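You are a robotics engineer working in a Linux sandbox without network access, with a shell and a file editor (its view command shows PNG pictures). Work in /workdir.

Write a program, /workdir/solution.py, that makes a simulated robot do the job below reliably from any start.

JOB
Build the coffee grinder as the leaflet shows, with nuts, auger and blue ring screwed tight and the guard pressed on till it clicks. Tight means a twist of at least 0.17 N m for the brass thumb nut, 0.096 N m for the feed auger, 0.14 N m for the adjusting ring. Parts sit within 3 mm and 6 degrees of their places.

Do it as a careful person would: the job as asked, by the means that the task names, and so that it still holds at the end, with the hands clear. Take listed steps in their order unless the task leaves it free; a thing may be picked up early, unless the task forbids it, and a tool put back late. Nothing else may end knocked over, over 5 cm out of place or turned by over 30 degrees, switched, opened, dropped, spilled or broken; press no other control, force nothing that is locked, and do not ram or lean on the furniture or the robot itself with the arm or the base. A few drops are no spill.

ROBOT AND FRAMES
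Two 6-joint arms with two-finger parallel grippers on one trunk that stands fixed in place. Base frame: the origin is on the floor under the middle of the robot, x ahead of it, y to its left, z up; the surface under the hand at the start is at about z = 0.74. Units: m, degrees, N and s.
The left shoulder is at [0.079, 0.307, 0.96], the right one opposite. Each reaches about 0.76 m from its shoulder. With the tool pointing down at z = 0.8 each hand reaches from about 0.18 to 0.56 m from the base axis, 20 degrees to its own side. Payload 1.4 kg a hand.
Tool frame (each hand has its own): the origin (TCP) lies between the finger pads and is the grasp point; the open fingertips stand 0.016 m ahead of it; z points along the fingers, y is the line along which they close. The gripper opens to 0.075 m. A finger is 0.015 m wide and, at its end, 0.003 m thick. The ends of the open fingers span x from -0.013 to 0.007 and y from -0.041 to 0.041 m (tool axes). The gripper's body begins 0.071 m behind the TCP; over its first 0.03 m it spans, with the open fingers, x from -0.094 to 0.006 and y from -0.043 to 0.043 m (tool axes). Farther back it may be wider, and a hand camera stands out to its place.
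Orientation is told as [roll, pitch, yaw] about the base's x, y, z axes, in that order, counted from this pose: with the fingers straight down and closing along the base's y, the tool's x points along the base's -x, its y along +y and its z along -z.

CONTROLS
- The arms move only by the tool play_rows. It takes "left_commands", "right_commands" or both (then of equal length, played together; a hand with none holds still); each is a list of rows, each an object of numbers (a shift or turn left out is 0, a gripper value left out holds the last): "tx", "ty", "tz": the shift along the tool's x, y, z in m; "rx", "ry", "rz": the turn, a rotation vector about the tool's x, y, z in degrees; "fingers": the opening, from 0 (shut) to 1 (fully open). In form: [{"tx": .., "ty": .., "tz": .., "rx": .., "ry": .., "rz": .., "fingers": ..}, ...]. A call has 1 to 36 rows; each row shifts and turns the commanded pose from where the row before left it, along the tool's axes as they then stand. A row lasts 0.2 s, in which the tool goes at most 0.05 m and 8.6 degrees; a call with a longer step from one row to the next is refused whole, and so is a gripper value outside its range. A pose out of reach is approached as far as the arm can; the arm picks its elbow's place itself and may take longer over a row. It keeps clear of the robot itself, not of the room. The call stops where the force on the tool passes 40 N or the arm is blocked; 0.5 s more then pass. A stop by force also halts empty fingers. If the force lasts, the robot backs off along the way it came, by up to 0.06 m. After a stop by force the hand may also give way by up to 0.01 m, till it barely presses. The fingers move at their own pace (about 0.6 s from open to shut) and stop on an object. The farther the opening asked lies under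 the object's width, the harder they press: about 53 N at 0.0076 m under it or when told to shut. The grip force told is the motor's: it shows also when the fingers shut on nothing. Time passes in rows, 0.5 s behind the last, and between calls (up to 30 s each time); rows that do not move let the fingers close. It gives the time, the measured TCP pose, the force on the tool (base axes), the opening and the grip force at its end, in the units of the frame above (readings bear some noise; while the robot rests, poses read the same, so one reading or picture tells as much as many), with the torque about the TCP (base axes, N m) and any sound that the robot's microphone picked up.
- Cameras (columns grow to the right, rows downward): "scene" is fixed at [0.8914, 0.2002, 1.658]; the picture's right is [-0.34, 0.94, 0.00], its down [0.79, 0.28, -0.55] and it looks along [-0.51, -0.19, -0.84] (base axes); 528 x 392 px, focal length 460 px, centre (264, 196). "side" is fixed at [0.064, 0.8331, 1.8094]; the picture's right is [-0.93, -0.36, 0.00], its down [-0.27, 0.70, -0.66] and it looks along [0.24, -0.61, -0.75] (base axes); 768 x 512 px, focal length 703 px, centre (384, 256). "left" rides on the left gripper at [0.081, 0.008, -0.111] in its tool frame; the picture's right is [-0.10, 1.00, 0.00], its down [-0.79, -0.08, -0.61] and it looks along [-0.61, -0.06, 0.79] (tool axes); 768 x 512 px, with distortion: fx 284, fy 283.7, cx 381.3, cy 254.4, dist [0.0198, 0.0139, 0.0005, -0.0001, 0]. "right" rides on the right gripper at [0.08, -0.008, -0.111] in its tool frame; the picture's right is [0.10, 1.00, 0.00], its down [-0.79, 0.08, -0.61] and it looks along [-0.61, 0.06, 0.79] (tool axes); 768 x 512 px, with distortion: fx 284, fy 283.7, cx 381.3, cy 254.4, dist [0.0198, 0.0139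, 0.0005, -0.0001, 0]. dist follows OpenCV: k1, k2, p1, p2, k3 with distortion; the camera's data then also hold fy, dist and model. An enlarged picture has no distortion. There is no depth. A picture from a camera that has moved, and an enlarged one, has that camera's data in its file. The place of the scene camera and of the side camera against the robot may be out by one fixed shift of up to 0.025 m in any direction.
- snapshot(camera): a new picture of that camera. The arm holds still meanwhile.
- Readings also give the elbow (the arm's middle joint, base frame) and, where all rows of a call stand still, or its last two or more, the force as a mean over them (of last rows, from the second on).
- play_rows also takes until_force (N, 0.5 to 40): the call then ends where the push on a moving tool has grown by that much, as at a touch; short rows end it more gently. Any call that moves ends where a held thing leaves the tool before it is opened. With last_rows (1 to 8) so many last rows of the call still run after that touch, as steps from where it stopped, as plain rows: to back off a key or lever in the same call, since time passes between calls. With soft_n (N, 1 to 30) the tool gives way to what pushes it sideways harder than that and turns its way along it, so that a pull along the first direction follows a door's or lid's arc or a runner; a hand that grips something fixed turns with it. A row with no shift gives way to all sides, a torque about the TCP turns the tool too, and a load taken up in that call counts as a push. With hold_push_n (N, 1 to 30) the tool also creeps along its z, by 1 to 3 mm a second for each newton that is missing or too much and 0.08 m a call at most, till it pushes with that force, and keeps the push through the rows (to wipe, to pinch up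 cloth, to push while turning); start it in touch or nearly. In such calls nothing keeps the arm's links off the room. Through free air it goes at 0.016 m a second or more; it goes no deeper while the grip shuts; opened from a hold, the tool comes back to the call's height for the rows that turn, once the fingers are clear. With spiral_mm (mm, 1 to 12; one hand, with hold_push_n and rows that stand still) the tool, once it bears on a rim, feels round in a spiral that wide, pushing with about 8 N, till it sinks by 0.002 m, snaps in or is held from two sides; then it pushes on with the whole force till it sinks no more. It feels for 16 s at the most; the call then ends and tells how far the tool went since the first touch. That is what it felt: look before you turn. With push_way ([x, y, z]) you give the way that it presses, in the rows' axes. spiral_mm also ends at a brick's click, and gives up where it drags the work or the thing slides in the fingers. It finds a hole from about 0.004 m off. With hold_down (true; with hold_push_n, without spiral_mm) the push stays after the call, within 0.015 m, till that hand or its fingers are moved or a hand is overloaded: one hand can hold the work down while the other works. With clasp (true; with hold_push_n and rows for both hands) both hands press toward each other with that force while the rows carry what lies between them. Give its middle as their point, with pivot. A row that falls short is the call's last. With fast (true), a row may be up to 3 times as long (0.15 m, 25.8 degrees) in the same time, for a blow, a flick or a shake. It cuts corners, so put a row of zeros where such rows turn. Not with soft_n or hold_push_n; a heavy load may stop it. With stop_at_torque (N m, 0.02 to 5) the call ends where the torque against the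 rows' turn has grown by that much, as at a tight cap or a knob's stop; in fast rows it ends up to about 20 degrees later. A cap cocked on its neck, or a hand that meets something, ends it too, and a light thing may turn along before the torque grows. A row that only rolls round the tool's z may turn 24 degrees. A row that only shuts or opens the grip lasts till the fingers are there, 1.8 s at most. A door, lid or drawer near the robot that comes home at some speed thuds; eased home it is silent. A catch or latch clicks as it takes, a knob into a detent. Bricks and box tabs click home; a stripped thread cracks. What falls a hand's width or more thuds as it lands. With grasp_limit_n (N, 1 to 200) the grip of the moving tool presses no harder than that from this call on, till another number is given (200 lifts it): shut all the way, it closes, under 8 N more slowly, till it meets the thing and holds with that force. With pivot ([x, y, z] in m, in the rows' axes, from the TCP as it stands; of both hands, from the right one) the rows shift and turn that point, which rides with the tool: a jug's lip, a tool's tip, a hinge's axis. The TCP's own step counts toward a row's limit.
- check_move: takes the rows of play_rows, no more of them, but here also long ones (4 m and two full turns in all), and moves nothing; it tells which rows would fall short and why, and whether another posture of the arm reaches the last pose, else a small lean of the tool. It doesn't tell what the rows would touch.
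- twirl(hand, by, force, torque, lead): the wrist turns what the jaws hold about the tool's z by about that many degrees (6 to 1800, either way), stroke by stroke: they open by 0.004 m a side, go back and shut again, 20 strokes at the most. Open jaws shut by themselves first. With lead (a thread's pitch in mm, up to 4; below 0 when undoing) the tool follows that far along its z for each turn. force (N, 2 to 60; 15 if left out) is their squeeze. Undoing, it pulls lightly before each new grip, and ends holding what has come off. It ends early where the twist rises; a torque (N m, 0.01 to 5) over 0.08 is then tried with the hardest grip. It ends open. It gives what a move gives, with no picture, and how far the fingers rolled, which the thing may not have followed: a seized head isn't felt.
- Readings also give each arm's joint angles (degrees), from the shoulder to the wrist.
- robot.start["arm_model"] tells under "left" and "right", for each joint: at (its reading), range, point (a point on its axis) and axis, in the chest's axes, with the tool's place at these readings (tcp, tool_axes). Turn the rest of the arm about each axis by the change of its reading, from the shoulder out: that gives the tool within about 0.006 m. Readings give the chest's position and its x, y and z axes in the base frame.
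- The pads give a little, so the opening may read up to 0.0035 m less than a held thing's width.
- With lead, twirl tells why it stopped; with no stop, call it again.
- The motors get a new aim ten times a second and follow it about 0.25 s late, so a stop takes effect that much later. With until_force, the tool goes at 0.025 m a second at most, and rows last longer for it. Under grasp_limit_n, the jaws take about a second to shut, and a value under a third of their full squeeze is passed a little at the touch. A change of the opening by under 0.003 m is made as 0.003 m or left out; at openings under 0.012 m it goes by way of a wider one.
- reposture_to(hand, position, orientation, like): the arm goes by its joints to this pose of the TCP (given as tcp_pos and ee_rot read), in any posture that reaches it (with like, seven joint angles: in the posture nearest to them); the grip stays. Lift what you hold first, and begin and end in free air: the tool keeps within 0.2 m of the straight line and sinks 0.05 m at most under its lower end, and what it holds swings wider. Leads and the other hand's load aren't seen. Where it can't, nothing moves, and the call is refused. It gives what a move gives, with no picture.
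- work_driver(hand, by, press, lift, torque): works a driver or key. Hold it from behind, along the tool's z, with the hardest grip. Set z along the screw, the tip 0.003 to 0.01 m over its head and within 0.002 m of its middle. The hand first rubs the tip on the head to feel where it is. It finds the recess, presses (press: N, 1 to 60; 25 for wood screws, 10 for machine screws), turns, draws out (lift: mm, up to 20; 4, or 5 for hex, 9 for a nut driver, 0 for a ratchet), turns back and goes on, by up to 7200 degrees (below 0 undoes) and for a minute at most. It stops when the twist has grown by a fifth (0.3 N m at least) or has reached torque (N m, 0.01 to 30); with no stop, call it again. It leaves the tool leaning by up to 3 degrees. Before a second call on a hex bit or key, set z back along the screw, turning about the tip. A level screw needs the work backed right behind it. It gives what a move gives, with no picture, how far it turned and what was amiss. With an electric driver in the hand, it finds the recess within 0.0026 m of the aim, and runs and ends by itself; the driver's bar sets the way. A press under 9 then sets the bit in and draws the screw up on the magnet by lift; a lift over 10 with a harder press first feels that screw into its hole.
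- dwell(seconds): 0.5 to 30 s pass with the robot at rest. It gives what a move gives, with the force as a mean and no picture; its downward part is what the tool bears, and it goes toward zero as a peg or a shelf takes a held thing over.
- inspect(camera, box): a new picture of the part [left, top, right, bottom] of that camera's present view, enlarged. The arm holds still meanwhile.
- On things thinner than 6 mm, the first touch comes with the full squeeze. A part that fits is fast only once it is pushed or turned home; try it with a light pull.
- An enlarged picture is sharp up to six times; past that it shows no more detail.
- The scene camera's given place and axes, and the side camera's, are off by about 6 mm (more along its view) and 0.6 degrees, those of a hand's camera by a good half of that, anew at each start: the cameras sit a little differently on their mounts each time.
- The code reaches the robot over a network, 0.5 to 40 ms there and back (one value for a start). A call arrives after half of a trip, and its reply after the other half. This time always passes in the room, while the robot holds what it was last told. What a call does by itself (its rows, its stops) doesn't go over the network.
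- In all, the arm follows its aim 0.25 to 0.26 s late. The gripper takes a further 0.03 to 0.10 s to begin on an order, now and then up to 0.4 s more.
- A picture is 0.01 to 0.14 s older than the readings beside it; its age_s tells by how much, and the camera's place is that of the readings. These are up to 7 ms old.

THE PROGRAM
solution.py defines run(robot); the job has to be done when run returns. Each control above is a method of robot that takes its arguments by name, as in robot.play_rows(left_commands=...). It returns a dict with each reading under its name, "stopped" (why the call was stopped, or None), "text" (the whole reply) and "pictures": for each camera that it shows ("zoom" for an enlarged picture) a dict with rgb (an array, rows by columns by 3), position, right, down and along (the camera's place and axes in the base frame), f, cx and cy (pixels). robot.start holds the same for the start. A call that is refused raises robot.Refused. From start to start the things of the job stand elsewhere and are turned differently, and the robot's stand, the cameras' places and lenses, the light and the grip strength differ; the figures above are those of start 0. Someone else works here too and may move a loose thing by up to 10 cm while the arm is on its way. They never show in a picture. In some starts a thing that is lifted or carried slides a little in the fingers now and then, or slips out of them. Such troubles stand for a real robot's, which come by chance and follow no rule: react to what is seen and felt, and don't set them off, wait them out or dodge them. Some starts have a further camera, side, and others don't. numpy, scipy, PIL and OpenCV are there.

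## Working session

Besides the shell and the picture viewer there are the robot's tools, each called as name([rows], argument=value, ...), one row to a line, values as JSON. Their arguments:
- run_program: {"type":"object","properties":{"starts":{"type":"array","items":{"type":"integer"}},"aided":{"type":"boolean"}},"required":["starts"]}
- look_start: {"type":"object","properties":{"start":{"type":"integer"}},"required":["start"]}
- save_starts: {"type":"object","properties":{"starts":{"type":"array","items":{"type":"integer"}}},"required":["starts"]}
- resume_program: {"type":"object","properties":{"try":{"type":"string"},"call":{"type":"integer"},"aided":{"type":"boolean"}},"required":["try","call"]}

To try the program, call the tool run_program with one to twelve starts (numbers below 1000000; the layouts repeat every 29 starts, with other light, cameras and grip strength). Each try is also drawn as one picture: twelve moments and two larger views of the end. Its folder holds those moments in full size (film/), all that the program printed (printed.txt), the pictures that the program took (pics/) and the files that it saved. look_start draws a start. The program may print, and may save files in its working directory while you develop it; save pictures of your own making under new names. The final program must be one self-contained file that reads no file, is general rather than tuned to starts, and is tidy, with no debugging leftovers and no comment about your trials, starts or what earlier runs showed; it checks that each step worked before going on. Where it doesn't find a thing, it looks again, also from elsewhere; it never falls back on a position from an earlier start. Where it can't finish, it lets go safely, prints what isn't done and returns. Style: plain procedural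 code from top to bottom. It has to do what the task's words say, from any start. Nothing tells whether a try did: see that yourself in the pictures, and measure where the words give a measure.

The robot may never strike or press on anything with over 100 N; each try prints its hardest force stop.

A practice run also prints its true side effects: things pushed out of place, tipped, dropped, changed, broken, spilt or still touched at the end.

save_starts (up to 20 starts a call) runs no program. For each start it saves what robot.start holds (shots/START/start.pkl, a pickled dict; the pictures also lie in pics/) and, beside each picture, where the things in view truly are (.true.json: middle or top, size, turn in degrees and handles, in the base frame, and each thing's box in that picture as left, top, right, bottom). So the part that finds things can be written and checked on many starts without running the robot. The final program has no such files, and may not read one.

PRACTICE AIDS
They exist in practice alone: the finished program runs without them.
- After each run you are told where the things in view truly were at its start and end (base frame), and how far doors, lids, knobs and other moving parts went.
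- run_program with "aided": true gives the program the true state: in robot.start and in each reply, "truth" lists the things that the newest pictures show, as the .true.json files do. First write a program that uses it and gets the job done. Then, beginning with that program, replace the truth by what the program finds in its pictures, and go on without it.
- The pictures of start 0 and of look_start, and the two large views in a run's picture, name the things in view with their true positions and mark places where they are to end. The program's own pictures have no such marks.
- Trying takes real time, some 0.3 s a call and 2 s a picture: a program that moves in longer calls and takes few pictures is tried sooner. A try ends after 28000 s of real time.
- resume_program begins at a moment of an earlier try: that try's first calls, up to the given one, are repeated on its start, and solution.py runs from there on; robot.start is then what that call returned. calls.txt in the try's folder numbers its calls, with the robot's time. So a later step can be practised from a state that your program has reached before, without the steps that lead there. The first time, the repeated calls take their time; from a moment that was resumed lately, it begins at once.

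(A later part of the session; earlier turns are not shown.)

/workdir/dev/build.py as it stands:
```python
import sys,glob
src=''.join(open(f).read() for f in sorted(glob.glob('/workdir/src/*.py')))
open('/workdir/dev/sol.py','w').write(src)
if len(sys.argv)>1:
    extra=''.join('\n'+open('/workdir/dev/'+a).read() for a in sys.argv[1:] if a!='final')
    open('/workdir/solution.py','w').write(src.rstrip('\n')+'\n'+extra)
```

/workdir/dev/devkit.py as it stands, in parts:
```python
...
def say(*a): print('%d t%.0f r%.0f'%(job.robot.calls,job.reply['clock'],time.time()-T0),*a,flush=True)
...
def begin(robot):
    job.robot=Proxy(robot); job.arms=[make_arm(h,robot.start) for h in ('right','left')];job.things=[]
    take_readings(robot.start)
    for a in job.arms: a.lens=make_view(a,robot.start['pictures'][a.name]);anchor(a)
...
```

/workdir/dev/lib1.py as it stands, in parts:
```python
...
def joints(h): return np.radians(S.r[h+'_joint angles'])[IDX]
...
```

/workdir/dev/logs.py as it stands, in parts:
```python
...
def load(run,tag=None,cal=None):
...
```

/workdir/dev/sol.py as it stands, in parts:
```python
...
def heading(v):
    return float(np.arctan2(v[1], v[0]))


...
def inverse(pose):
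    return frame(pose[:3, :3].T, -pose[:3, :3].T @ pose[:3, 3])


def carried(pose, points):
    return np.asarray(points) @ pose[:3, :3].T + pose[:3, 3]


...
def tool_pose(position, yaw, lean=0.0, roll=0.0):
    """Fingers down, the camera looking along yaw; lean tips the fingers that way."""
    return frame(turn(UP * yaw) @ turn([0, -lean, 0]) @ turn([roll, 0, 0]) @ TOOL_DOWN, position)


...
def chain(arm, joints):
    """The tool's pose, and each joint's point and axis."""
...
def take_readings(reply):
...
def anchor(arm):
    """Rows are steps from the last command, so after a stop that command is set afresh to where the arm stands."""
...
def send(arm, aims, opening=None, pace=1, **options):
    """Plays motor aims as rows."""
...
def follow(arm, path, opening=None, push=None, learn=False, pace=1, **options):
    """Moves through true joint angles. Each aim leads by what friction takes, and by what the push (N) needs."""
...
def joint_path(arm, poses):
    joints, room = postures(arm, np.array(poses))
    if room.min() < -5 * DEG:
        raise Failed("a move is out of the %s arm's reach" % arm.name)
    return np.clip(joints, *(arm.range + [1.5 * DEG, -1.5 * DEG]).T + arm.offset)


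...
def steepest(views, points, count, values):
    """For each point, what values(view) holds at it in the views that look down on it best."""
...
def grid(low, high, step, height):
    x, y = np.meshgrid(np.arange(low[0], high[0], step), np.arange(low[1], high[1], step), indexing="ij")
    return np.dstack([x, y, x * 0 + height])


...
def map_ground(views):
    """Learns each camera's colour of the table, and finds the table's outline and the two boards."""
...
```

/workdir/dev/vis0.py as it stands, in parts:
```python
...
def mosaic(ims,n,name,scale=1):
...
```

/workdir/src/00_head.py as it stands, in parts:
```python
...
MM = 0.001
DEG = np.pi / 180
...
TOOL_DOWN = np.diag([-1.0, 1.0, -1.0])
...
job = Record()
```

run_program(starts=[0,28,8])

```text
start 0: the program ran to its end; ended at 87 s after 57 calls; force stops 0; side effects: none; picture: runs/021_start0/film.png
truly, at the start (base frame, m): grinder base middle [0.524, 0.005, 0.779], turned -103.0 degrees; drive gear middle [0.329, 0.128, 0.755], turned 47.0 degrees; grinding chamber middle [0.521, 0.24, 0.772], turned -90.0 degrees; felt washer middle [0.431, 0.18, 0.757], turned -90.0 degrees; paddle wheel middle [0.421, 0.26, 0.759], turned -90.0 degrees; cone burr middle [0.308, 0.252, 0.757], turned 65.0 degrees; short spring middle [0.307, -0.367, 0.755], turned -58.0 degrees; short spring middle [0.386, -0.335, 0.755], turned 170.0 degrees; short spring middle [0.576, -0.291, 0.755], turned -106.0 degrees; burr carrier middle [0.536, -0.2, 0.759], turned -90.0 degrees; ring burr middle [0.402, 0.374, 0.76], turned -159.0 degrees; hopper gasket middle [0.416, -0.29, 0.753], turned -90.0 degrees; brass thumb nut middle [0.336, -0.145, 0.755], turned 131.0 degrees; brass thumb nut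 middle [0.285, -0.42, 0.747], turned 51.0 degrees; feed auger middle [0.489, 0.429, 0.749], turned -169.0 degrees; adjusting ring middle [0.437, -0.216, 0.756], turned -179.0 degrees
truly, at the end (base frame, m): grinder base middle [0.524, 0.005, 0.779], turned -103.0 degrees; drive gear middle [0.329, 0.128, 0.755], turned 47.0 degrees; grinding chamber middle [0.521, 0.24, 0.772], turned -90.0 degrees; felt washer middle [0.431, 0.18, 0.757], turned -90.0 degrees; paddle wheel middle [0.421, 0.26, 0.759], turned -90.0 degrees; cone burr middle [0.308, 0.252, 0.757], turned 65.0 degrees; short spring middle [0.386, -0.335, 0.755], turned 170.0 degrees; short spring middle [0.576, -0.291, 0.755], turned -106.0 degrees; burr carrier middle [0.536, -0.2, 0.759], turned -90.0 degrees; ring burr middle [0.402, 0.374, 0.76], turned -159.0 degrees; hopper gasket middle [0.416, -0.29, 0.753], turned -90.0 degrees; brass thumb nut middle [0.336, -0.145, 0.755], turned 131.0 degrees; brass thumb nut middle [0.285, -0.42, 0.747], turned 51.0 degrees; feed auger middle [0.489, 0.429, 0.749], turned -169.0 degrees; adjusting ring middle [0.437, -0.216, 0.756], turned -179.0 degrees; finger guard middle [0.516, -0.356, 0.76], turned 46.0 degrees
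3 t4 r3 [ 18.28  25.19 104.05  50.76  90.     1.09]
12 t14 r13 1row2    [0.26 0.69 0.57 0.33 0.21 0.35] sd [0.11 0.12 0.16 0.09 0.12 0.09]
21 t27 r24 2row2    [0.22 0.73 0.37 0.27 0.29 0.44] sd [0.05 0.14 0.15 0.15 0.11 0.06]
30 t37 r35 1row3    [ 0.24  0.89  0.14 -0.    0.26  0.47] sd [0.1  0.18 0.23 0.23 0.11 0.12]
39 t53 r51 ease3    [0.22 0.62 0.08 0.15 0.41 0.49] sd [0.06 0.11 0.12 0.14 0.14 0.16]
48 t64 r62 1row1.5  [0.31 0.64 0.32 0.24 0.26 0.36] sd [0.09 0.14 0.18 0.19 0.06 0.1 ]
57 t87 r81 slow     [0.39 0.78 0.01 0.21 0.48 0.64] sd [0.07 0.16 0.19 0.16 0.14 0.1 ]

start 28: the program ran to its end; ended at 88 s after 57 calls; force stops 0; side effects: none; picture: runs/021_start28/film.png
truly, at the start (base frame, m): grinder base middle [0.494, 0.11, 0.779], turned -99.0 degrees; drive gear middle [0.351, 0.269, 0.757], turned -30.0 degrees; grinding chamber middle [0.521, 0.34, 0.772], turned -90.0 degrees; felt washer middle [0.431, 0.28, 0.757], turned -90.0 degrees; paddle wheel middle [0.421, 0.36, 0.759], turned -90.0 degrees; cone burr middle [0.341, 0.39, 0.764], turned -90.0 degrees; short spring middle [0.475, -0.322, 0.747], turned -139.0 degrees; short spring middle [0.355, -0.135, 0.755], turned 15.0 degrees; short spring middle [0.371, -0.308, 0.755], turned 73.0 degrees; burr carrier middle [0.521, -0.062, 0.759], turned -168.0 degrees; ring burr middle [0.493, 0.474, 0.76], turned 13.0 degrees; hopper gasket middle [0.416, -0.19, 0.753], turned -90.0 degrees; brass thumb nut middle [0.298, -0.033, 0.751], turned 61.0 degrees; brass thumb nut middle [0.563, -0.303, 0.755], turned -81.0 degrees; feed auger middle [0.304, 0.533, 0.749], turned -171.0 degrees; adjusting ring middle [0.416, -0.049, 0.756], turned 26.0 degrees
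truly, at the end (base frame, m): grinder base middle [0.494, 0.11, 0.779], turned -99.0 degrees; drive gear middle [0.351, 0.269, 0.757], turned -30.0 degrees; grinding chamber middle [0.521, 0.34, 0.772], turned -90.0 degrees; felt washer middle [0.431, 0.28, 0.757], turned -90.0 degrees; paddle wheel middle [0.421, 0.36, 0.759], turned -90.0 degrees; cone burr middle [0.341, 0.39, 0.764], turned -90.0 degrees; short spring middle [0.475, -0.322, 0.747], turned -139.0 degrees; short spring middle [0.355, -0.135, 0.755], turned 15.0 degrees; short spring middle [0.371, -0.308, 0.755], turned 73.0 degrees; burr carrier middle [0.521, -0.062, 0.759], turned -168.0 degrees; ring burr middle [0.493, 0.474, 0.76], turned 13.0 degrees; hopper gasket middle [0.416, -0.19, 0.753], turned -90.0 degrees; brass thumb nut middle [0.298, -0.033, 0.751], turned 61.0 degrees; brass thumb nut middle [0.563, -0.303, 0.755], turned -81.0 degrees; feed auger middle [0.304, 0.533, 0.749], turned -171.0 degrees; adjusting ring middle [0.416, -0.049, 0.756], turned 26.0 degrees
3 t4 r4 [35.65 50.38 61.15 56.47 90.26  1.25]
12 t15 r14 1row2    [0.33 0.78 0.45 0.29 0.37 0.24] sd [0.1  0.19 0.52 0.41 0.07 0.12]
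21 t27 r25 2row2    [0.19 0.91 0.19 0.25 0.35 0.21] sd [0.12 0.19 0.28 0.24 0.11 0.17]
30 t38 r36 1row3    [0.22 1.18 0.35 0.35 0.29 0.21] sd [0.17 0.27 0.55 0.24 0.11 0.2 ]
39 t54 r52 ease3    [0.22 0.82 0.23 0.24 0.43 0.21] sd [0.02 0.14 0.35 0.23 0.11 0.05]
48 t64 r62 1row1.5  [0.38 0.53 0.26 0.02 0.34 0.21] sd [0.06 0.2  0.53 0.39 0.07 0.11]
57 t88 r82 slow     [ 0.39  0.84 -0.26 -0.04  0.5   0.44] sd [0.07 0.16 0.39 0.27 0.17 0.12]

start 8: the program ran to its end; ended at 90 s after 57 calls; force stops 0; side effects: none; picture: runs/021_start8/film.png
truly, at the start (base frame, m): grinder base middle [0.452, 0.056, 0.779], turned -1.0 degrees; drive gear middle [0.364, 0.177, 0.756], turned -175.0 degrees; grinding chamber middle [0.532, 0.285, 0.772], turned -89.0 degrees; felt washer middle [0.442, 0.224, 0.757], turned -89.0 degrees; paddle wheel middle [0.431, 0.304, 0.759], turned -89.0 degrees; cone burr middle [0.36, 0.449, 0.757], turned 177.0 degrees; short spring middle [0.5, -0.336, 0.755], turned 178.0 degrees; short spring middle [0.343, -0.272, 0.755], turned 88.0 degrees; short spring middle [0.291, -0.235, 0.755], turned -77.0 degrees; burr carrier middle [0.541, -0.158, 0.759], turned -101.0 degrees; ring burr middle [0.404, 0.368, 0.76], turned 5.0 degrees; hopper gasket middle [0.406, -0.223, 0.753], turned -101.0 degrees; brass thumb nut middle [0.398, -0.341, 0.755], turned -140.0 degrees; brass thumb nut middle [0.287, -0.096, 0.747], turned -31.0 degrees; feed auger middle [0.291, 0.24, 0.749], turned -100.0 degrees; adjusting ring middle [0.439, -0.124, 0.756], turned -23.0 degrees
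truly, at the end (base frame, m): grinder base middle [0.452, 0.056, 0.779], turned -1.0 degrees; drive gear middle [0.364, 0.177, 0.756], turned -175.0 degrees; grinding chamber middle [0.532, 0.285, 0.772], turned -89.0 degrees; felt washer middle [0.442, 0.224, 0.757], turned -89.0 degrees; paddle wheel middle [0.431, 0.304, 0.759], turned -89.0 degrees; cone burr middle [0.36, 0.449, 0.757], turned 177.0 degrees; short spring middle [0.343, -0.272, 0.755], turned 88.0 degrees; short spring middle [0.291, -0.235, 0.755], turned -77.0 degrees; burr carrier middle [0.541, -0.158, 0.759], turned -101.0 degrees; ring burr middle [0.404, 0.368, 0.76], turned 5.0 degrees; hopper gasket middle [0.406, -0.223, 0.753], turned -101.0 degrees; brass thumb nut middle [0.398, -0.341, 0.755], turned -140.0 degrees; brass thumb nut middle [0.287, -0.096, 0.747], turned -31.0 degrees; feed auger middle [0.291, 0.24, 0.749], turned -100.0 degrees; adjusting ring middle [0.439, -0.124, 0.756], turned -23.0 degrees; grinder leaflet middle [0.741, 0.001, 0.873], turned -90.0 degrees
3 t5 r5 [32.78 58.14 48.56 48.35 91.75  3.75]
12 t15 r15 1row2    [ 0.41  0.6  -0.41 -0.59  0.32  0.33] sd [0.13 0.25 0.56 0.45 0.2  0.19]
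21 t27 r28 2row2    [0.4  0.69 0.11 0.01 0.5  0.57] sd [0.07 0.26 0.69 0.41 0.08 0.07]
30 t39 r40 1row3    [ 0.32  1.21 -0.22 -0.3   0.31  0.42] sd [0.23 0.55 1.32 0.92 0.14 0.23]
39 t56 r56 ease3    [ 0.23  1.28 -0.49 -0.23  0.51  0.32] sd [0.08 0.22 0.57 0.36 0.11 0.07]
48 t66 r67 1row1.5  [0.35 0.5  0.64 0.31 0.36 0.26] sd [0.09 0.38 0.72 0.44 0.13 0.15]
57 t90 r86 slow     [0.42 0.6  0.25 0.33 0.7  0.45] sd [0.08 0.15 0.44 0.3  0.13 0.12]
```

```bash
cd /workdir && cat > dev/x5.py <<'EOF'
def jump(arm,aim):
    arm.aim=aim.copy();pose = inverse(arm.stand) @ chain(arm, arm.aim)[0]
    angles = Rotation.from_matrix(pose[:3, :3] @ TOOL_DOWN).as_euler("xyz", degrees=True)
    take_readings(job.robot.reposture_to(hand=arm.name, position=pose[:3, 3].tolist(), orientation=angles.tolist(),like=np.insert(arm.aim / DEG, 2, 0).tolist()))
def run(robot):
    begin(robot);arm=job.arms[0];job.boards=[];rng=np.random.default_rng(1)
    way=np.array([1,1,1,-1,1,1.])*DEG
    pose=tool_pose([0.53,-0.0,0.85],0.5,25*DEG)
    q=joint_path(arm,[pose])[0];follow(arm,[q]);say(q/DEG)
    for back in (2,3,1.4):
        L=[]
        for n in range(9):
            a=q+rng.uniform(-.4,.4,6)*DEG;jump(arm,a-way*back);jump(arm,a);L.append((a-arm.joints)/way)
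        say('jump',back,np.mean(L[1:],0),'sd',np.std(L[1:],0))
    for how in (jump,lambda arm,a:send(arm,[a])):
      for k in range(6):
        R=[];O=[]
        for lead in np.array([.6,-.6,.8,-.8,1,-1,1.3,-1.3,1.7,-1.7])*(0.6 if k==0 else 1.4 if k==1 else 1):
            j=arm.joints.copy();a=j.copy();a[k]+=lead*DEG;how(arm,a);w=(arm.joints-j)/DEG;R.append(w[k]*np.sign(lead));O.append(np.delete(w,k))
        say('joint',k,np.array(R),'others',np.std(O,0))
EOF
python3 dev/build.py devkit.py x5.py
```

```text
(no output)
```

run_program(starts=[28])

```text
start 28: the program ran to its end; ended at 139 s after 177 calls; force stops 0; side effects: none; picture: runs/022_start28/film.png
truly, at the start (base frame, m): grinder base middle [0.494, 0.11, 0.779], turned -99.0 degrees; drive gear middle [0.351, 0.269, 0.757], turned -30.0 degrees; grinding chamber middle [0.521, 0.34, 0.772], turned -90.0 degrees; felt washer middle [0.431, 0.28, 0.757], turned -90.0 degrees; paddle wheel middle [0.421, 0.36, 0.759], turned -90.0 degrees; cone burr middle [0.341, 0.39, 0.764], turned -90.0 degrees; short spring middle [0.475, -0.322, 0.747], turned -139.0 degrees; short spring middle [0.355, -0.135, 0.755], turned 15.0 degrees; short spring middle [0.371, -0.308, 0.755], turned 73.0 degrees; burr carrier middle [0.521, -0.062, 0.759], turned -168.0 degrees; ring burr middle [0.493, 0.474, 0.76], turned 13.0 degrees; hopper gasket middle [0.416, -0.19, 0.753], turned -90.0 degrees; brass thumb nut middle [0.298, -0.033, 0.751], turned 61.0 degrees; brass thumb nut middle [0.563, -0.303, 0.755], turned -81.0 degrees; feed auger middle [0.304, 0.533, 0.749], turned -171.0 degrees; adjusting ring middle [0.416, -0.049, 0.756], turned 26.0 degrees
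truly, at the end (base frame, m): grinder base middle [0.494, 0.11, 0.779], turned -99.0 degrees; drive gear middle [0.351, 0.269, 0.757], turned -30.0 degrees; grinding chamber middle [0.521, 0.34, 0.772], turned -90.0 degrees; felt washer middle [0.431, 0.28, 0.757], turned -90.0 degrees; paddle wheel middle [0.421, 0.36, 0.759], turned -90.0 degrees; cone burr middle [0.341, 0.39, 0.764], turned -90.0 degrees; short spring middle [0.475, -0.322, 0.747], turned -139.0 degrees; short spring middle [0.355, -0.135, 0.755], turned 15.0 degrees; short spring middle [0.371, -0.308, 0.755], turned 73.0 degrees; burr carrier middle [0.521, -0.062, 0.759], turned -168.0 degrees; ring burr middle [0.493, 0.474, 0.76], turned 13.0 degrees; hopper gasket middle [0.416, -0.19, 0.753], turned -90.0 degrees; brass thumb nut middle [0.298, -0.033, 0.751], turned 61.0 degrees; brass thumb nut middle [0.563, -0.303, 0.755], turned -81.0 degrees; feed auger middle [0.304, 0.533, 0.749], turned -171.0 degrees; adjusting ring middle [0.416, -0.049, 0.756], turned 26.0 degrees
3 t5 r5 [32.77 58.14 48.55 48.37 91.74  3.74]
21 t19 r22 jump 2 [0.3  0.7  0.28 0.09 0.34 0.31] sd [0.06 0.15 0.26 0.26 0.15 0.1 ]
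39 t33 r38 jump 3 [ 0.26  1.25  0.29 -0.06  0.44  0.35] sd [0.04 0.11 0.57 0.44 0.11 0.07]
57 t47 r52 jump 1.4 [ 0.36  0.85  0.01 -0.14  0.27  0.35] sd [0.03 0.24 0.34 0.21 0.12 0.12]
67 t54 r60 joint 0 [0.03 0.31 0.27 0.25 0.37 0.34 0.45 0.44 0.59 0.63] others [0.05 0.09 0.06 0.04 0.03]
77 t62 r70 joint 1 [0.02 0.1  0.08 0.14 0.35 0.04 0.71 0.1  0.88 0.56] others [0.08 0.21 0.37 0.07 0.02]
87 t70 r79 joint 2 [0.7  0.16 1.27 0.61 0.42 0.41 0.97 1.37 1.62 1.44] others [0.08 0.07 0.24 0.06 0.03]
97 t77 r89 joint 3 [-0.05  0.03  0.06  0.26  0.64  0.88  0.73  0.44  1.14  0.97] others [0.05 0.07 0.16 0.06 0.02]
107 t85 r97 joint 4 [0.18 0.28 0.34 0.3  0.49 0.69 0.97 0.97 1.41 1.46] others [0.06 0.06 0.14 0.22 0.06]
117 t93 r106 joint 5 [0.36 0.44 0.42 0.5  0.84 0.87 0.8  0.85 1.29 1.38] others [0.04 0.07 0.09 0.13 0.07]
127 t100 r114 joint 0 [0.27 0.21 0.31 0.3  0.3  0.29 0.46 0.31 0.68 0.59] others [0.05 0.08 0.05 0.05 0.04]
137 t108 r122 joint 1 [-0.    0.06  0.13 -0.03  0.16  0.26  0.53  0.06  0.88  1.38] others [0.07 0.26 0.28 0.05 0.04]
147 t116 r131 joint 2 [0.7  0.04 1.1  1.4  0.59 0.02 1.44 0.76 2.06 1.43] others [0.07 0.05 0.23 0.08 0.04]
157 t124 r138 joint 3 [-0.1   0.02  0.31  0.09  0.55  0.52  0.75  0.77  1.31  1.19] others [0.04 0.05 0.1  0.04 0.04]
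167 t131 r145 joint 4 [0.14 0.24 0.39 0.33 0.84 0.45 0.83 0.94 1.49 1.34] others [0.06 0.05 0.09 0.19 0.05]
177 t139 r153 joint 5 [0.36 0.37 0.43 0.28 0.72 0.76 0.89 1.09 1.3  1.31] others [0.07 0.03 0.02 0.04 0.07]
```

```bash
cd /workdir
cat dev/surveys.py; cat dev/t_d4.py; cd dev; cat > t_cl.py <<'EOF'
from t_d2 import *
ims=[]
for s in (31,35,42):
    V=load(s)[0] if 'load' in globals() else None
EOF
sed -n 15,31p t_d2.py
```

```text
"""Old surveys re-made with the present code: get(s) -> views, pairs (job.arms set, SIFT-calibrated)"""
import sys,os; sys.path.insert(0,'/workdir/dev')
from sol import *
import sol,glob,time
from vis0 import mosaic,pickle
import vis0
truth=lambda s: vis0.truth(s%29)
np.set_printoptions(precision=2,suppress=True,linewidth=170)
os.makedirs('/workdir/dev/cache',exist_ok=True)
def get(s):
    f=f'/workdir/dev/cache/sv{s}.pkl'
    if not os.path.exists(f):
        D=pickle.load(open(f'/workdir/runs/009_start{s}/log.pkl','rb'));job.arms=[Record(**a) for a in D['arms']];V=[]
        for a in job.arms:
            a.stand=np.eye(4);a.lag=np.array([LAG,LAG]);tool,a.square,_=chain(a,SQUARE);a.wrist=carried(inverse(tool),[*a.square[5,:2],a.square[4,2]])
        for d in D['log']:
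            v=Record(**d);v.png=d['rgb'];v.rgb=cv2.imdecode(d['rgb'],1);v.arm=job.arms[d['name']=='left'];V.append(v)
        for a in job.arms:
            W=[v for v in V if v.arm is a];a.lens=W[0];seat_camera(a,W)
        pairs=matched_rays(V);print(s,calibrate(V,pairs),*[a.offset/DEG for a in job.arms])
        for v in V: v.rgb=None
        pickle.dump((job.arms,V,pairs),open(f,'wb'))
    job.arms,V,pairs=pickle.load(open(f,'rb'))
    for v in V: v.rgb=cv2.imdecode(v.png,1)
    return V,pairs
from t_d3 import *
def report(s,tag):
    T=truth(s);A=[];B=[];out=[]
    tp={id(t):(carried(true_pose(t),K[t['name']].middle)) for t in T}
    for it in job.things:
        c=[t for t in T if t['name']==it.kind.name]
        if c: t=min(c,key=lambda t:norm(tp[id(t)]-centre_of(it)));A.append(centre_of(it));B.append(tp[id(t)]);out.append((it,t))
    A=np.array(A);B=np.array(B);w=np.ones(len(A))
    for _ in range(6):
        ma=w@A/w.sum();mb=w@B/w.sum();a=(A-ma)[:,:2];b=(B-mb)[:,:2];th=np.arctan2(w@(b[:,0]*a[:,1]-b[:,1]*a[:,0]),w@(a*b).sum(1))
        E=A-((B-mb)@turn(UP*th).T+[*ma[:2],mb[2]]);w=1/(1+(np.linalg.norm(E[:,:2],axis=1)/0.002)**2)**2
    print(s,tag,len(job.things),' '.join('%s%s:%.0f,%.0f,%.0f%s'%(it.kind.name.split()[-1][:4],'(%.2f)'%it.rating if hasattr(it,'rating') else '',*(e/MM),'' if abs(slant(it.pose)/DEG-t['tilt'])<8 else '!t%d/%d'%(slant(it.pose)/DEG,t['tilt'])) for (it,t),e in zip(out,E)))
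    return E
if __name__=='__main__':
  for s in map(int,sys.argv[1:]):
    V,pairs=get(s);map_ground(V);P,T=aligned(s,V);job.base=thing(BASE,P);t=time.time()
    job.things=[job.base];find_parts(V,(CHAMBER,GUARD,CARRIER,RING,GASKET,PADDLE,GEAR,BURR));report(s,'%.0fs'%(time.time()-t));t=time.time()
    recalibrate(V,pairs);t1=time.time();find_parts(V,(NUT,CONE,WASHER,AUGER,SPRING))
    E=report(s,'%.0f %.0fs'%(t1-t,time.time()-t1));print('   median abs',np.median(np.abs(E),0)/MM,*[(a.offset/DEG,turn_vector(a.stand[:3,:3])/DEG) for a in job.arms])
    return max(F,key=lambda f:f.score)
if __name__=='__main__':
  rows={}
  for s in (31,35,42,45,50,51):
    V,pairs=get(s);map_ground(V);t=time.time();f=find_base0(V);T=truth(s)
    b=[t for t in T if t['name']=='grinder base'][0];G=f.pose@inverse(true_pose(b));print(s,'%.1fs'%(time.time()-t),(f.pose[:3,3]-true_pose(b)[:3,3])/MM,turn_vector(G[:3,:3])/DEG)
    G=frame(turn(UP*heading(G[:,0])))@np.eye(4);G[:3,3]=f.pose[:3,3]-G[:3,:3]@true_pose(b)[:3,3]
    for t in T:
        k=K.get(t['name'])
        if k in (None,BASE): continue
        c=carried(G,t['centre']) if k not in (CHAMBER,CARRIER) else (G@true_pose(t))[:3,3];c[2]=ground_height(c);t0=time.time()
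        W=views_on(V,c,k.radius,4);gr=(2 if k is CHAMBER else 1.2)*MM
        r=scan(k,edge_patches(W,c,extent(k)+0.016,gr),c,0.014);t1=time.time()
        F=[fit(k.solids,p,W,extent(k)+k.height/2,(1.2,0.8),LYING_ANYHOW if k.tilts else LYING_FLAT) for sc,p in r[:3]];f=max(F,key=lambda f:f.score)
        col=colour_of(k,f.pose,W);ct=carried(f.pose,k.middle)
        rows.setdefault(k.name,[]).append('%d scan %.2f fit %.2f d %s dz %.1f tilt %d/%d col %s t %.2f %.2f'%(s,r[0][0],f.score,np.round((ct-c)[:2]/MM),(ct[2]-t['centre'][2])/MM,slant(f.pose)/DEG,t['tilt'],col,t1-t0,time.time()-t1))
  for k,v in rows.items(): print(k);print('\n'.join('   '+x for x in v))
```

```bash
cd /workdir/dev && cat > t_cl.py <<'EOF'
from t_d3 import *
ims=[]
for s in (31,35,42):
    V,pairs=get(s);map_ground(V)
    for b in sorted(job.boards,key=lambda b:b.pose[1,3]):
        cells=carried(b.pose,grid((-0.18,-0.16),(0.18,0.16),0.6*MM,8*MM))
        im=steepest(V,cells,1,lambda v:v.rgb)[0];ims.append((255*(im/255.)**0.8).astype(np.uint8))
    print(s,[(np.round(b.pose[:2,3],3),round(heading(b.pose[:,0])/DEG)) for b in job.boards])
mosaic([ims[k] for k in (0,2,4,1,3,5)],3,'v',1)
EOF
python3 t_cl.py
```

```text
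31 [(array([ 0.54, -0.26]), 7), (array([0.54, 0.28]), 1)]
35 [(array([ 0.53, -0.25]), -3), (array([0.56, 0.3 ]), -3)]
42 [(array([ 0.43, -0.13]), -1), (array([0.43, 0.43]), 1)]
```

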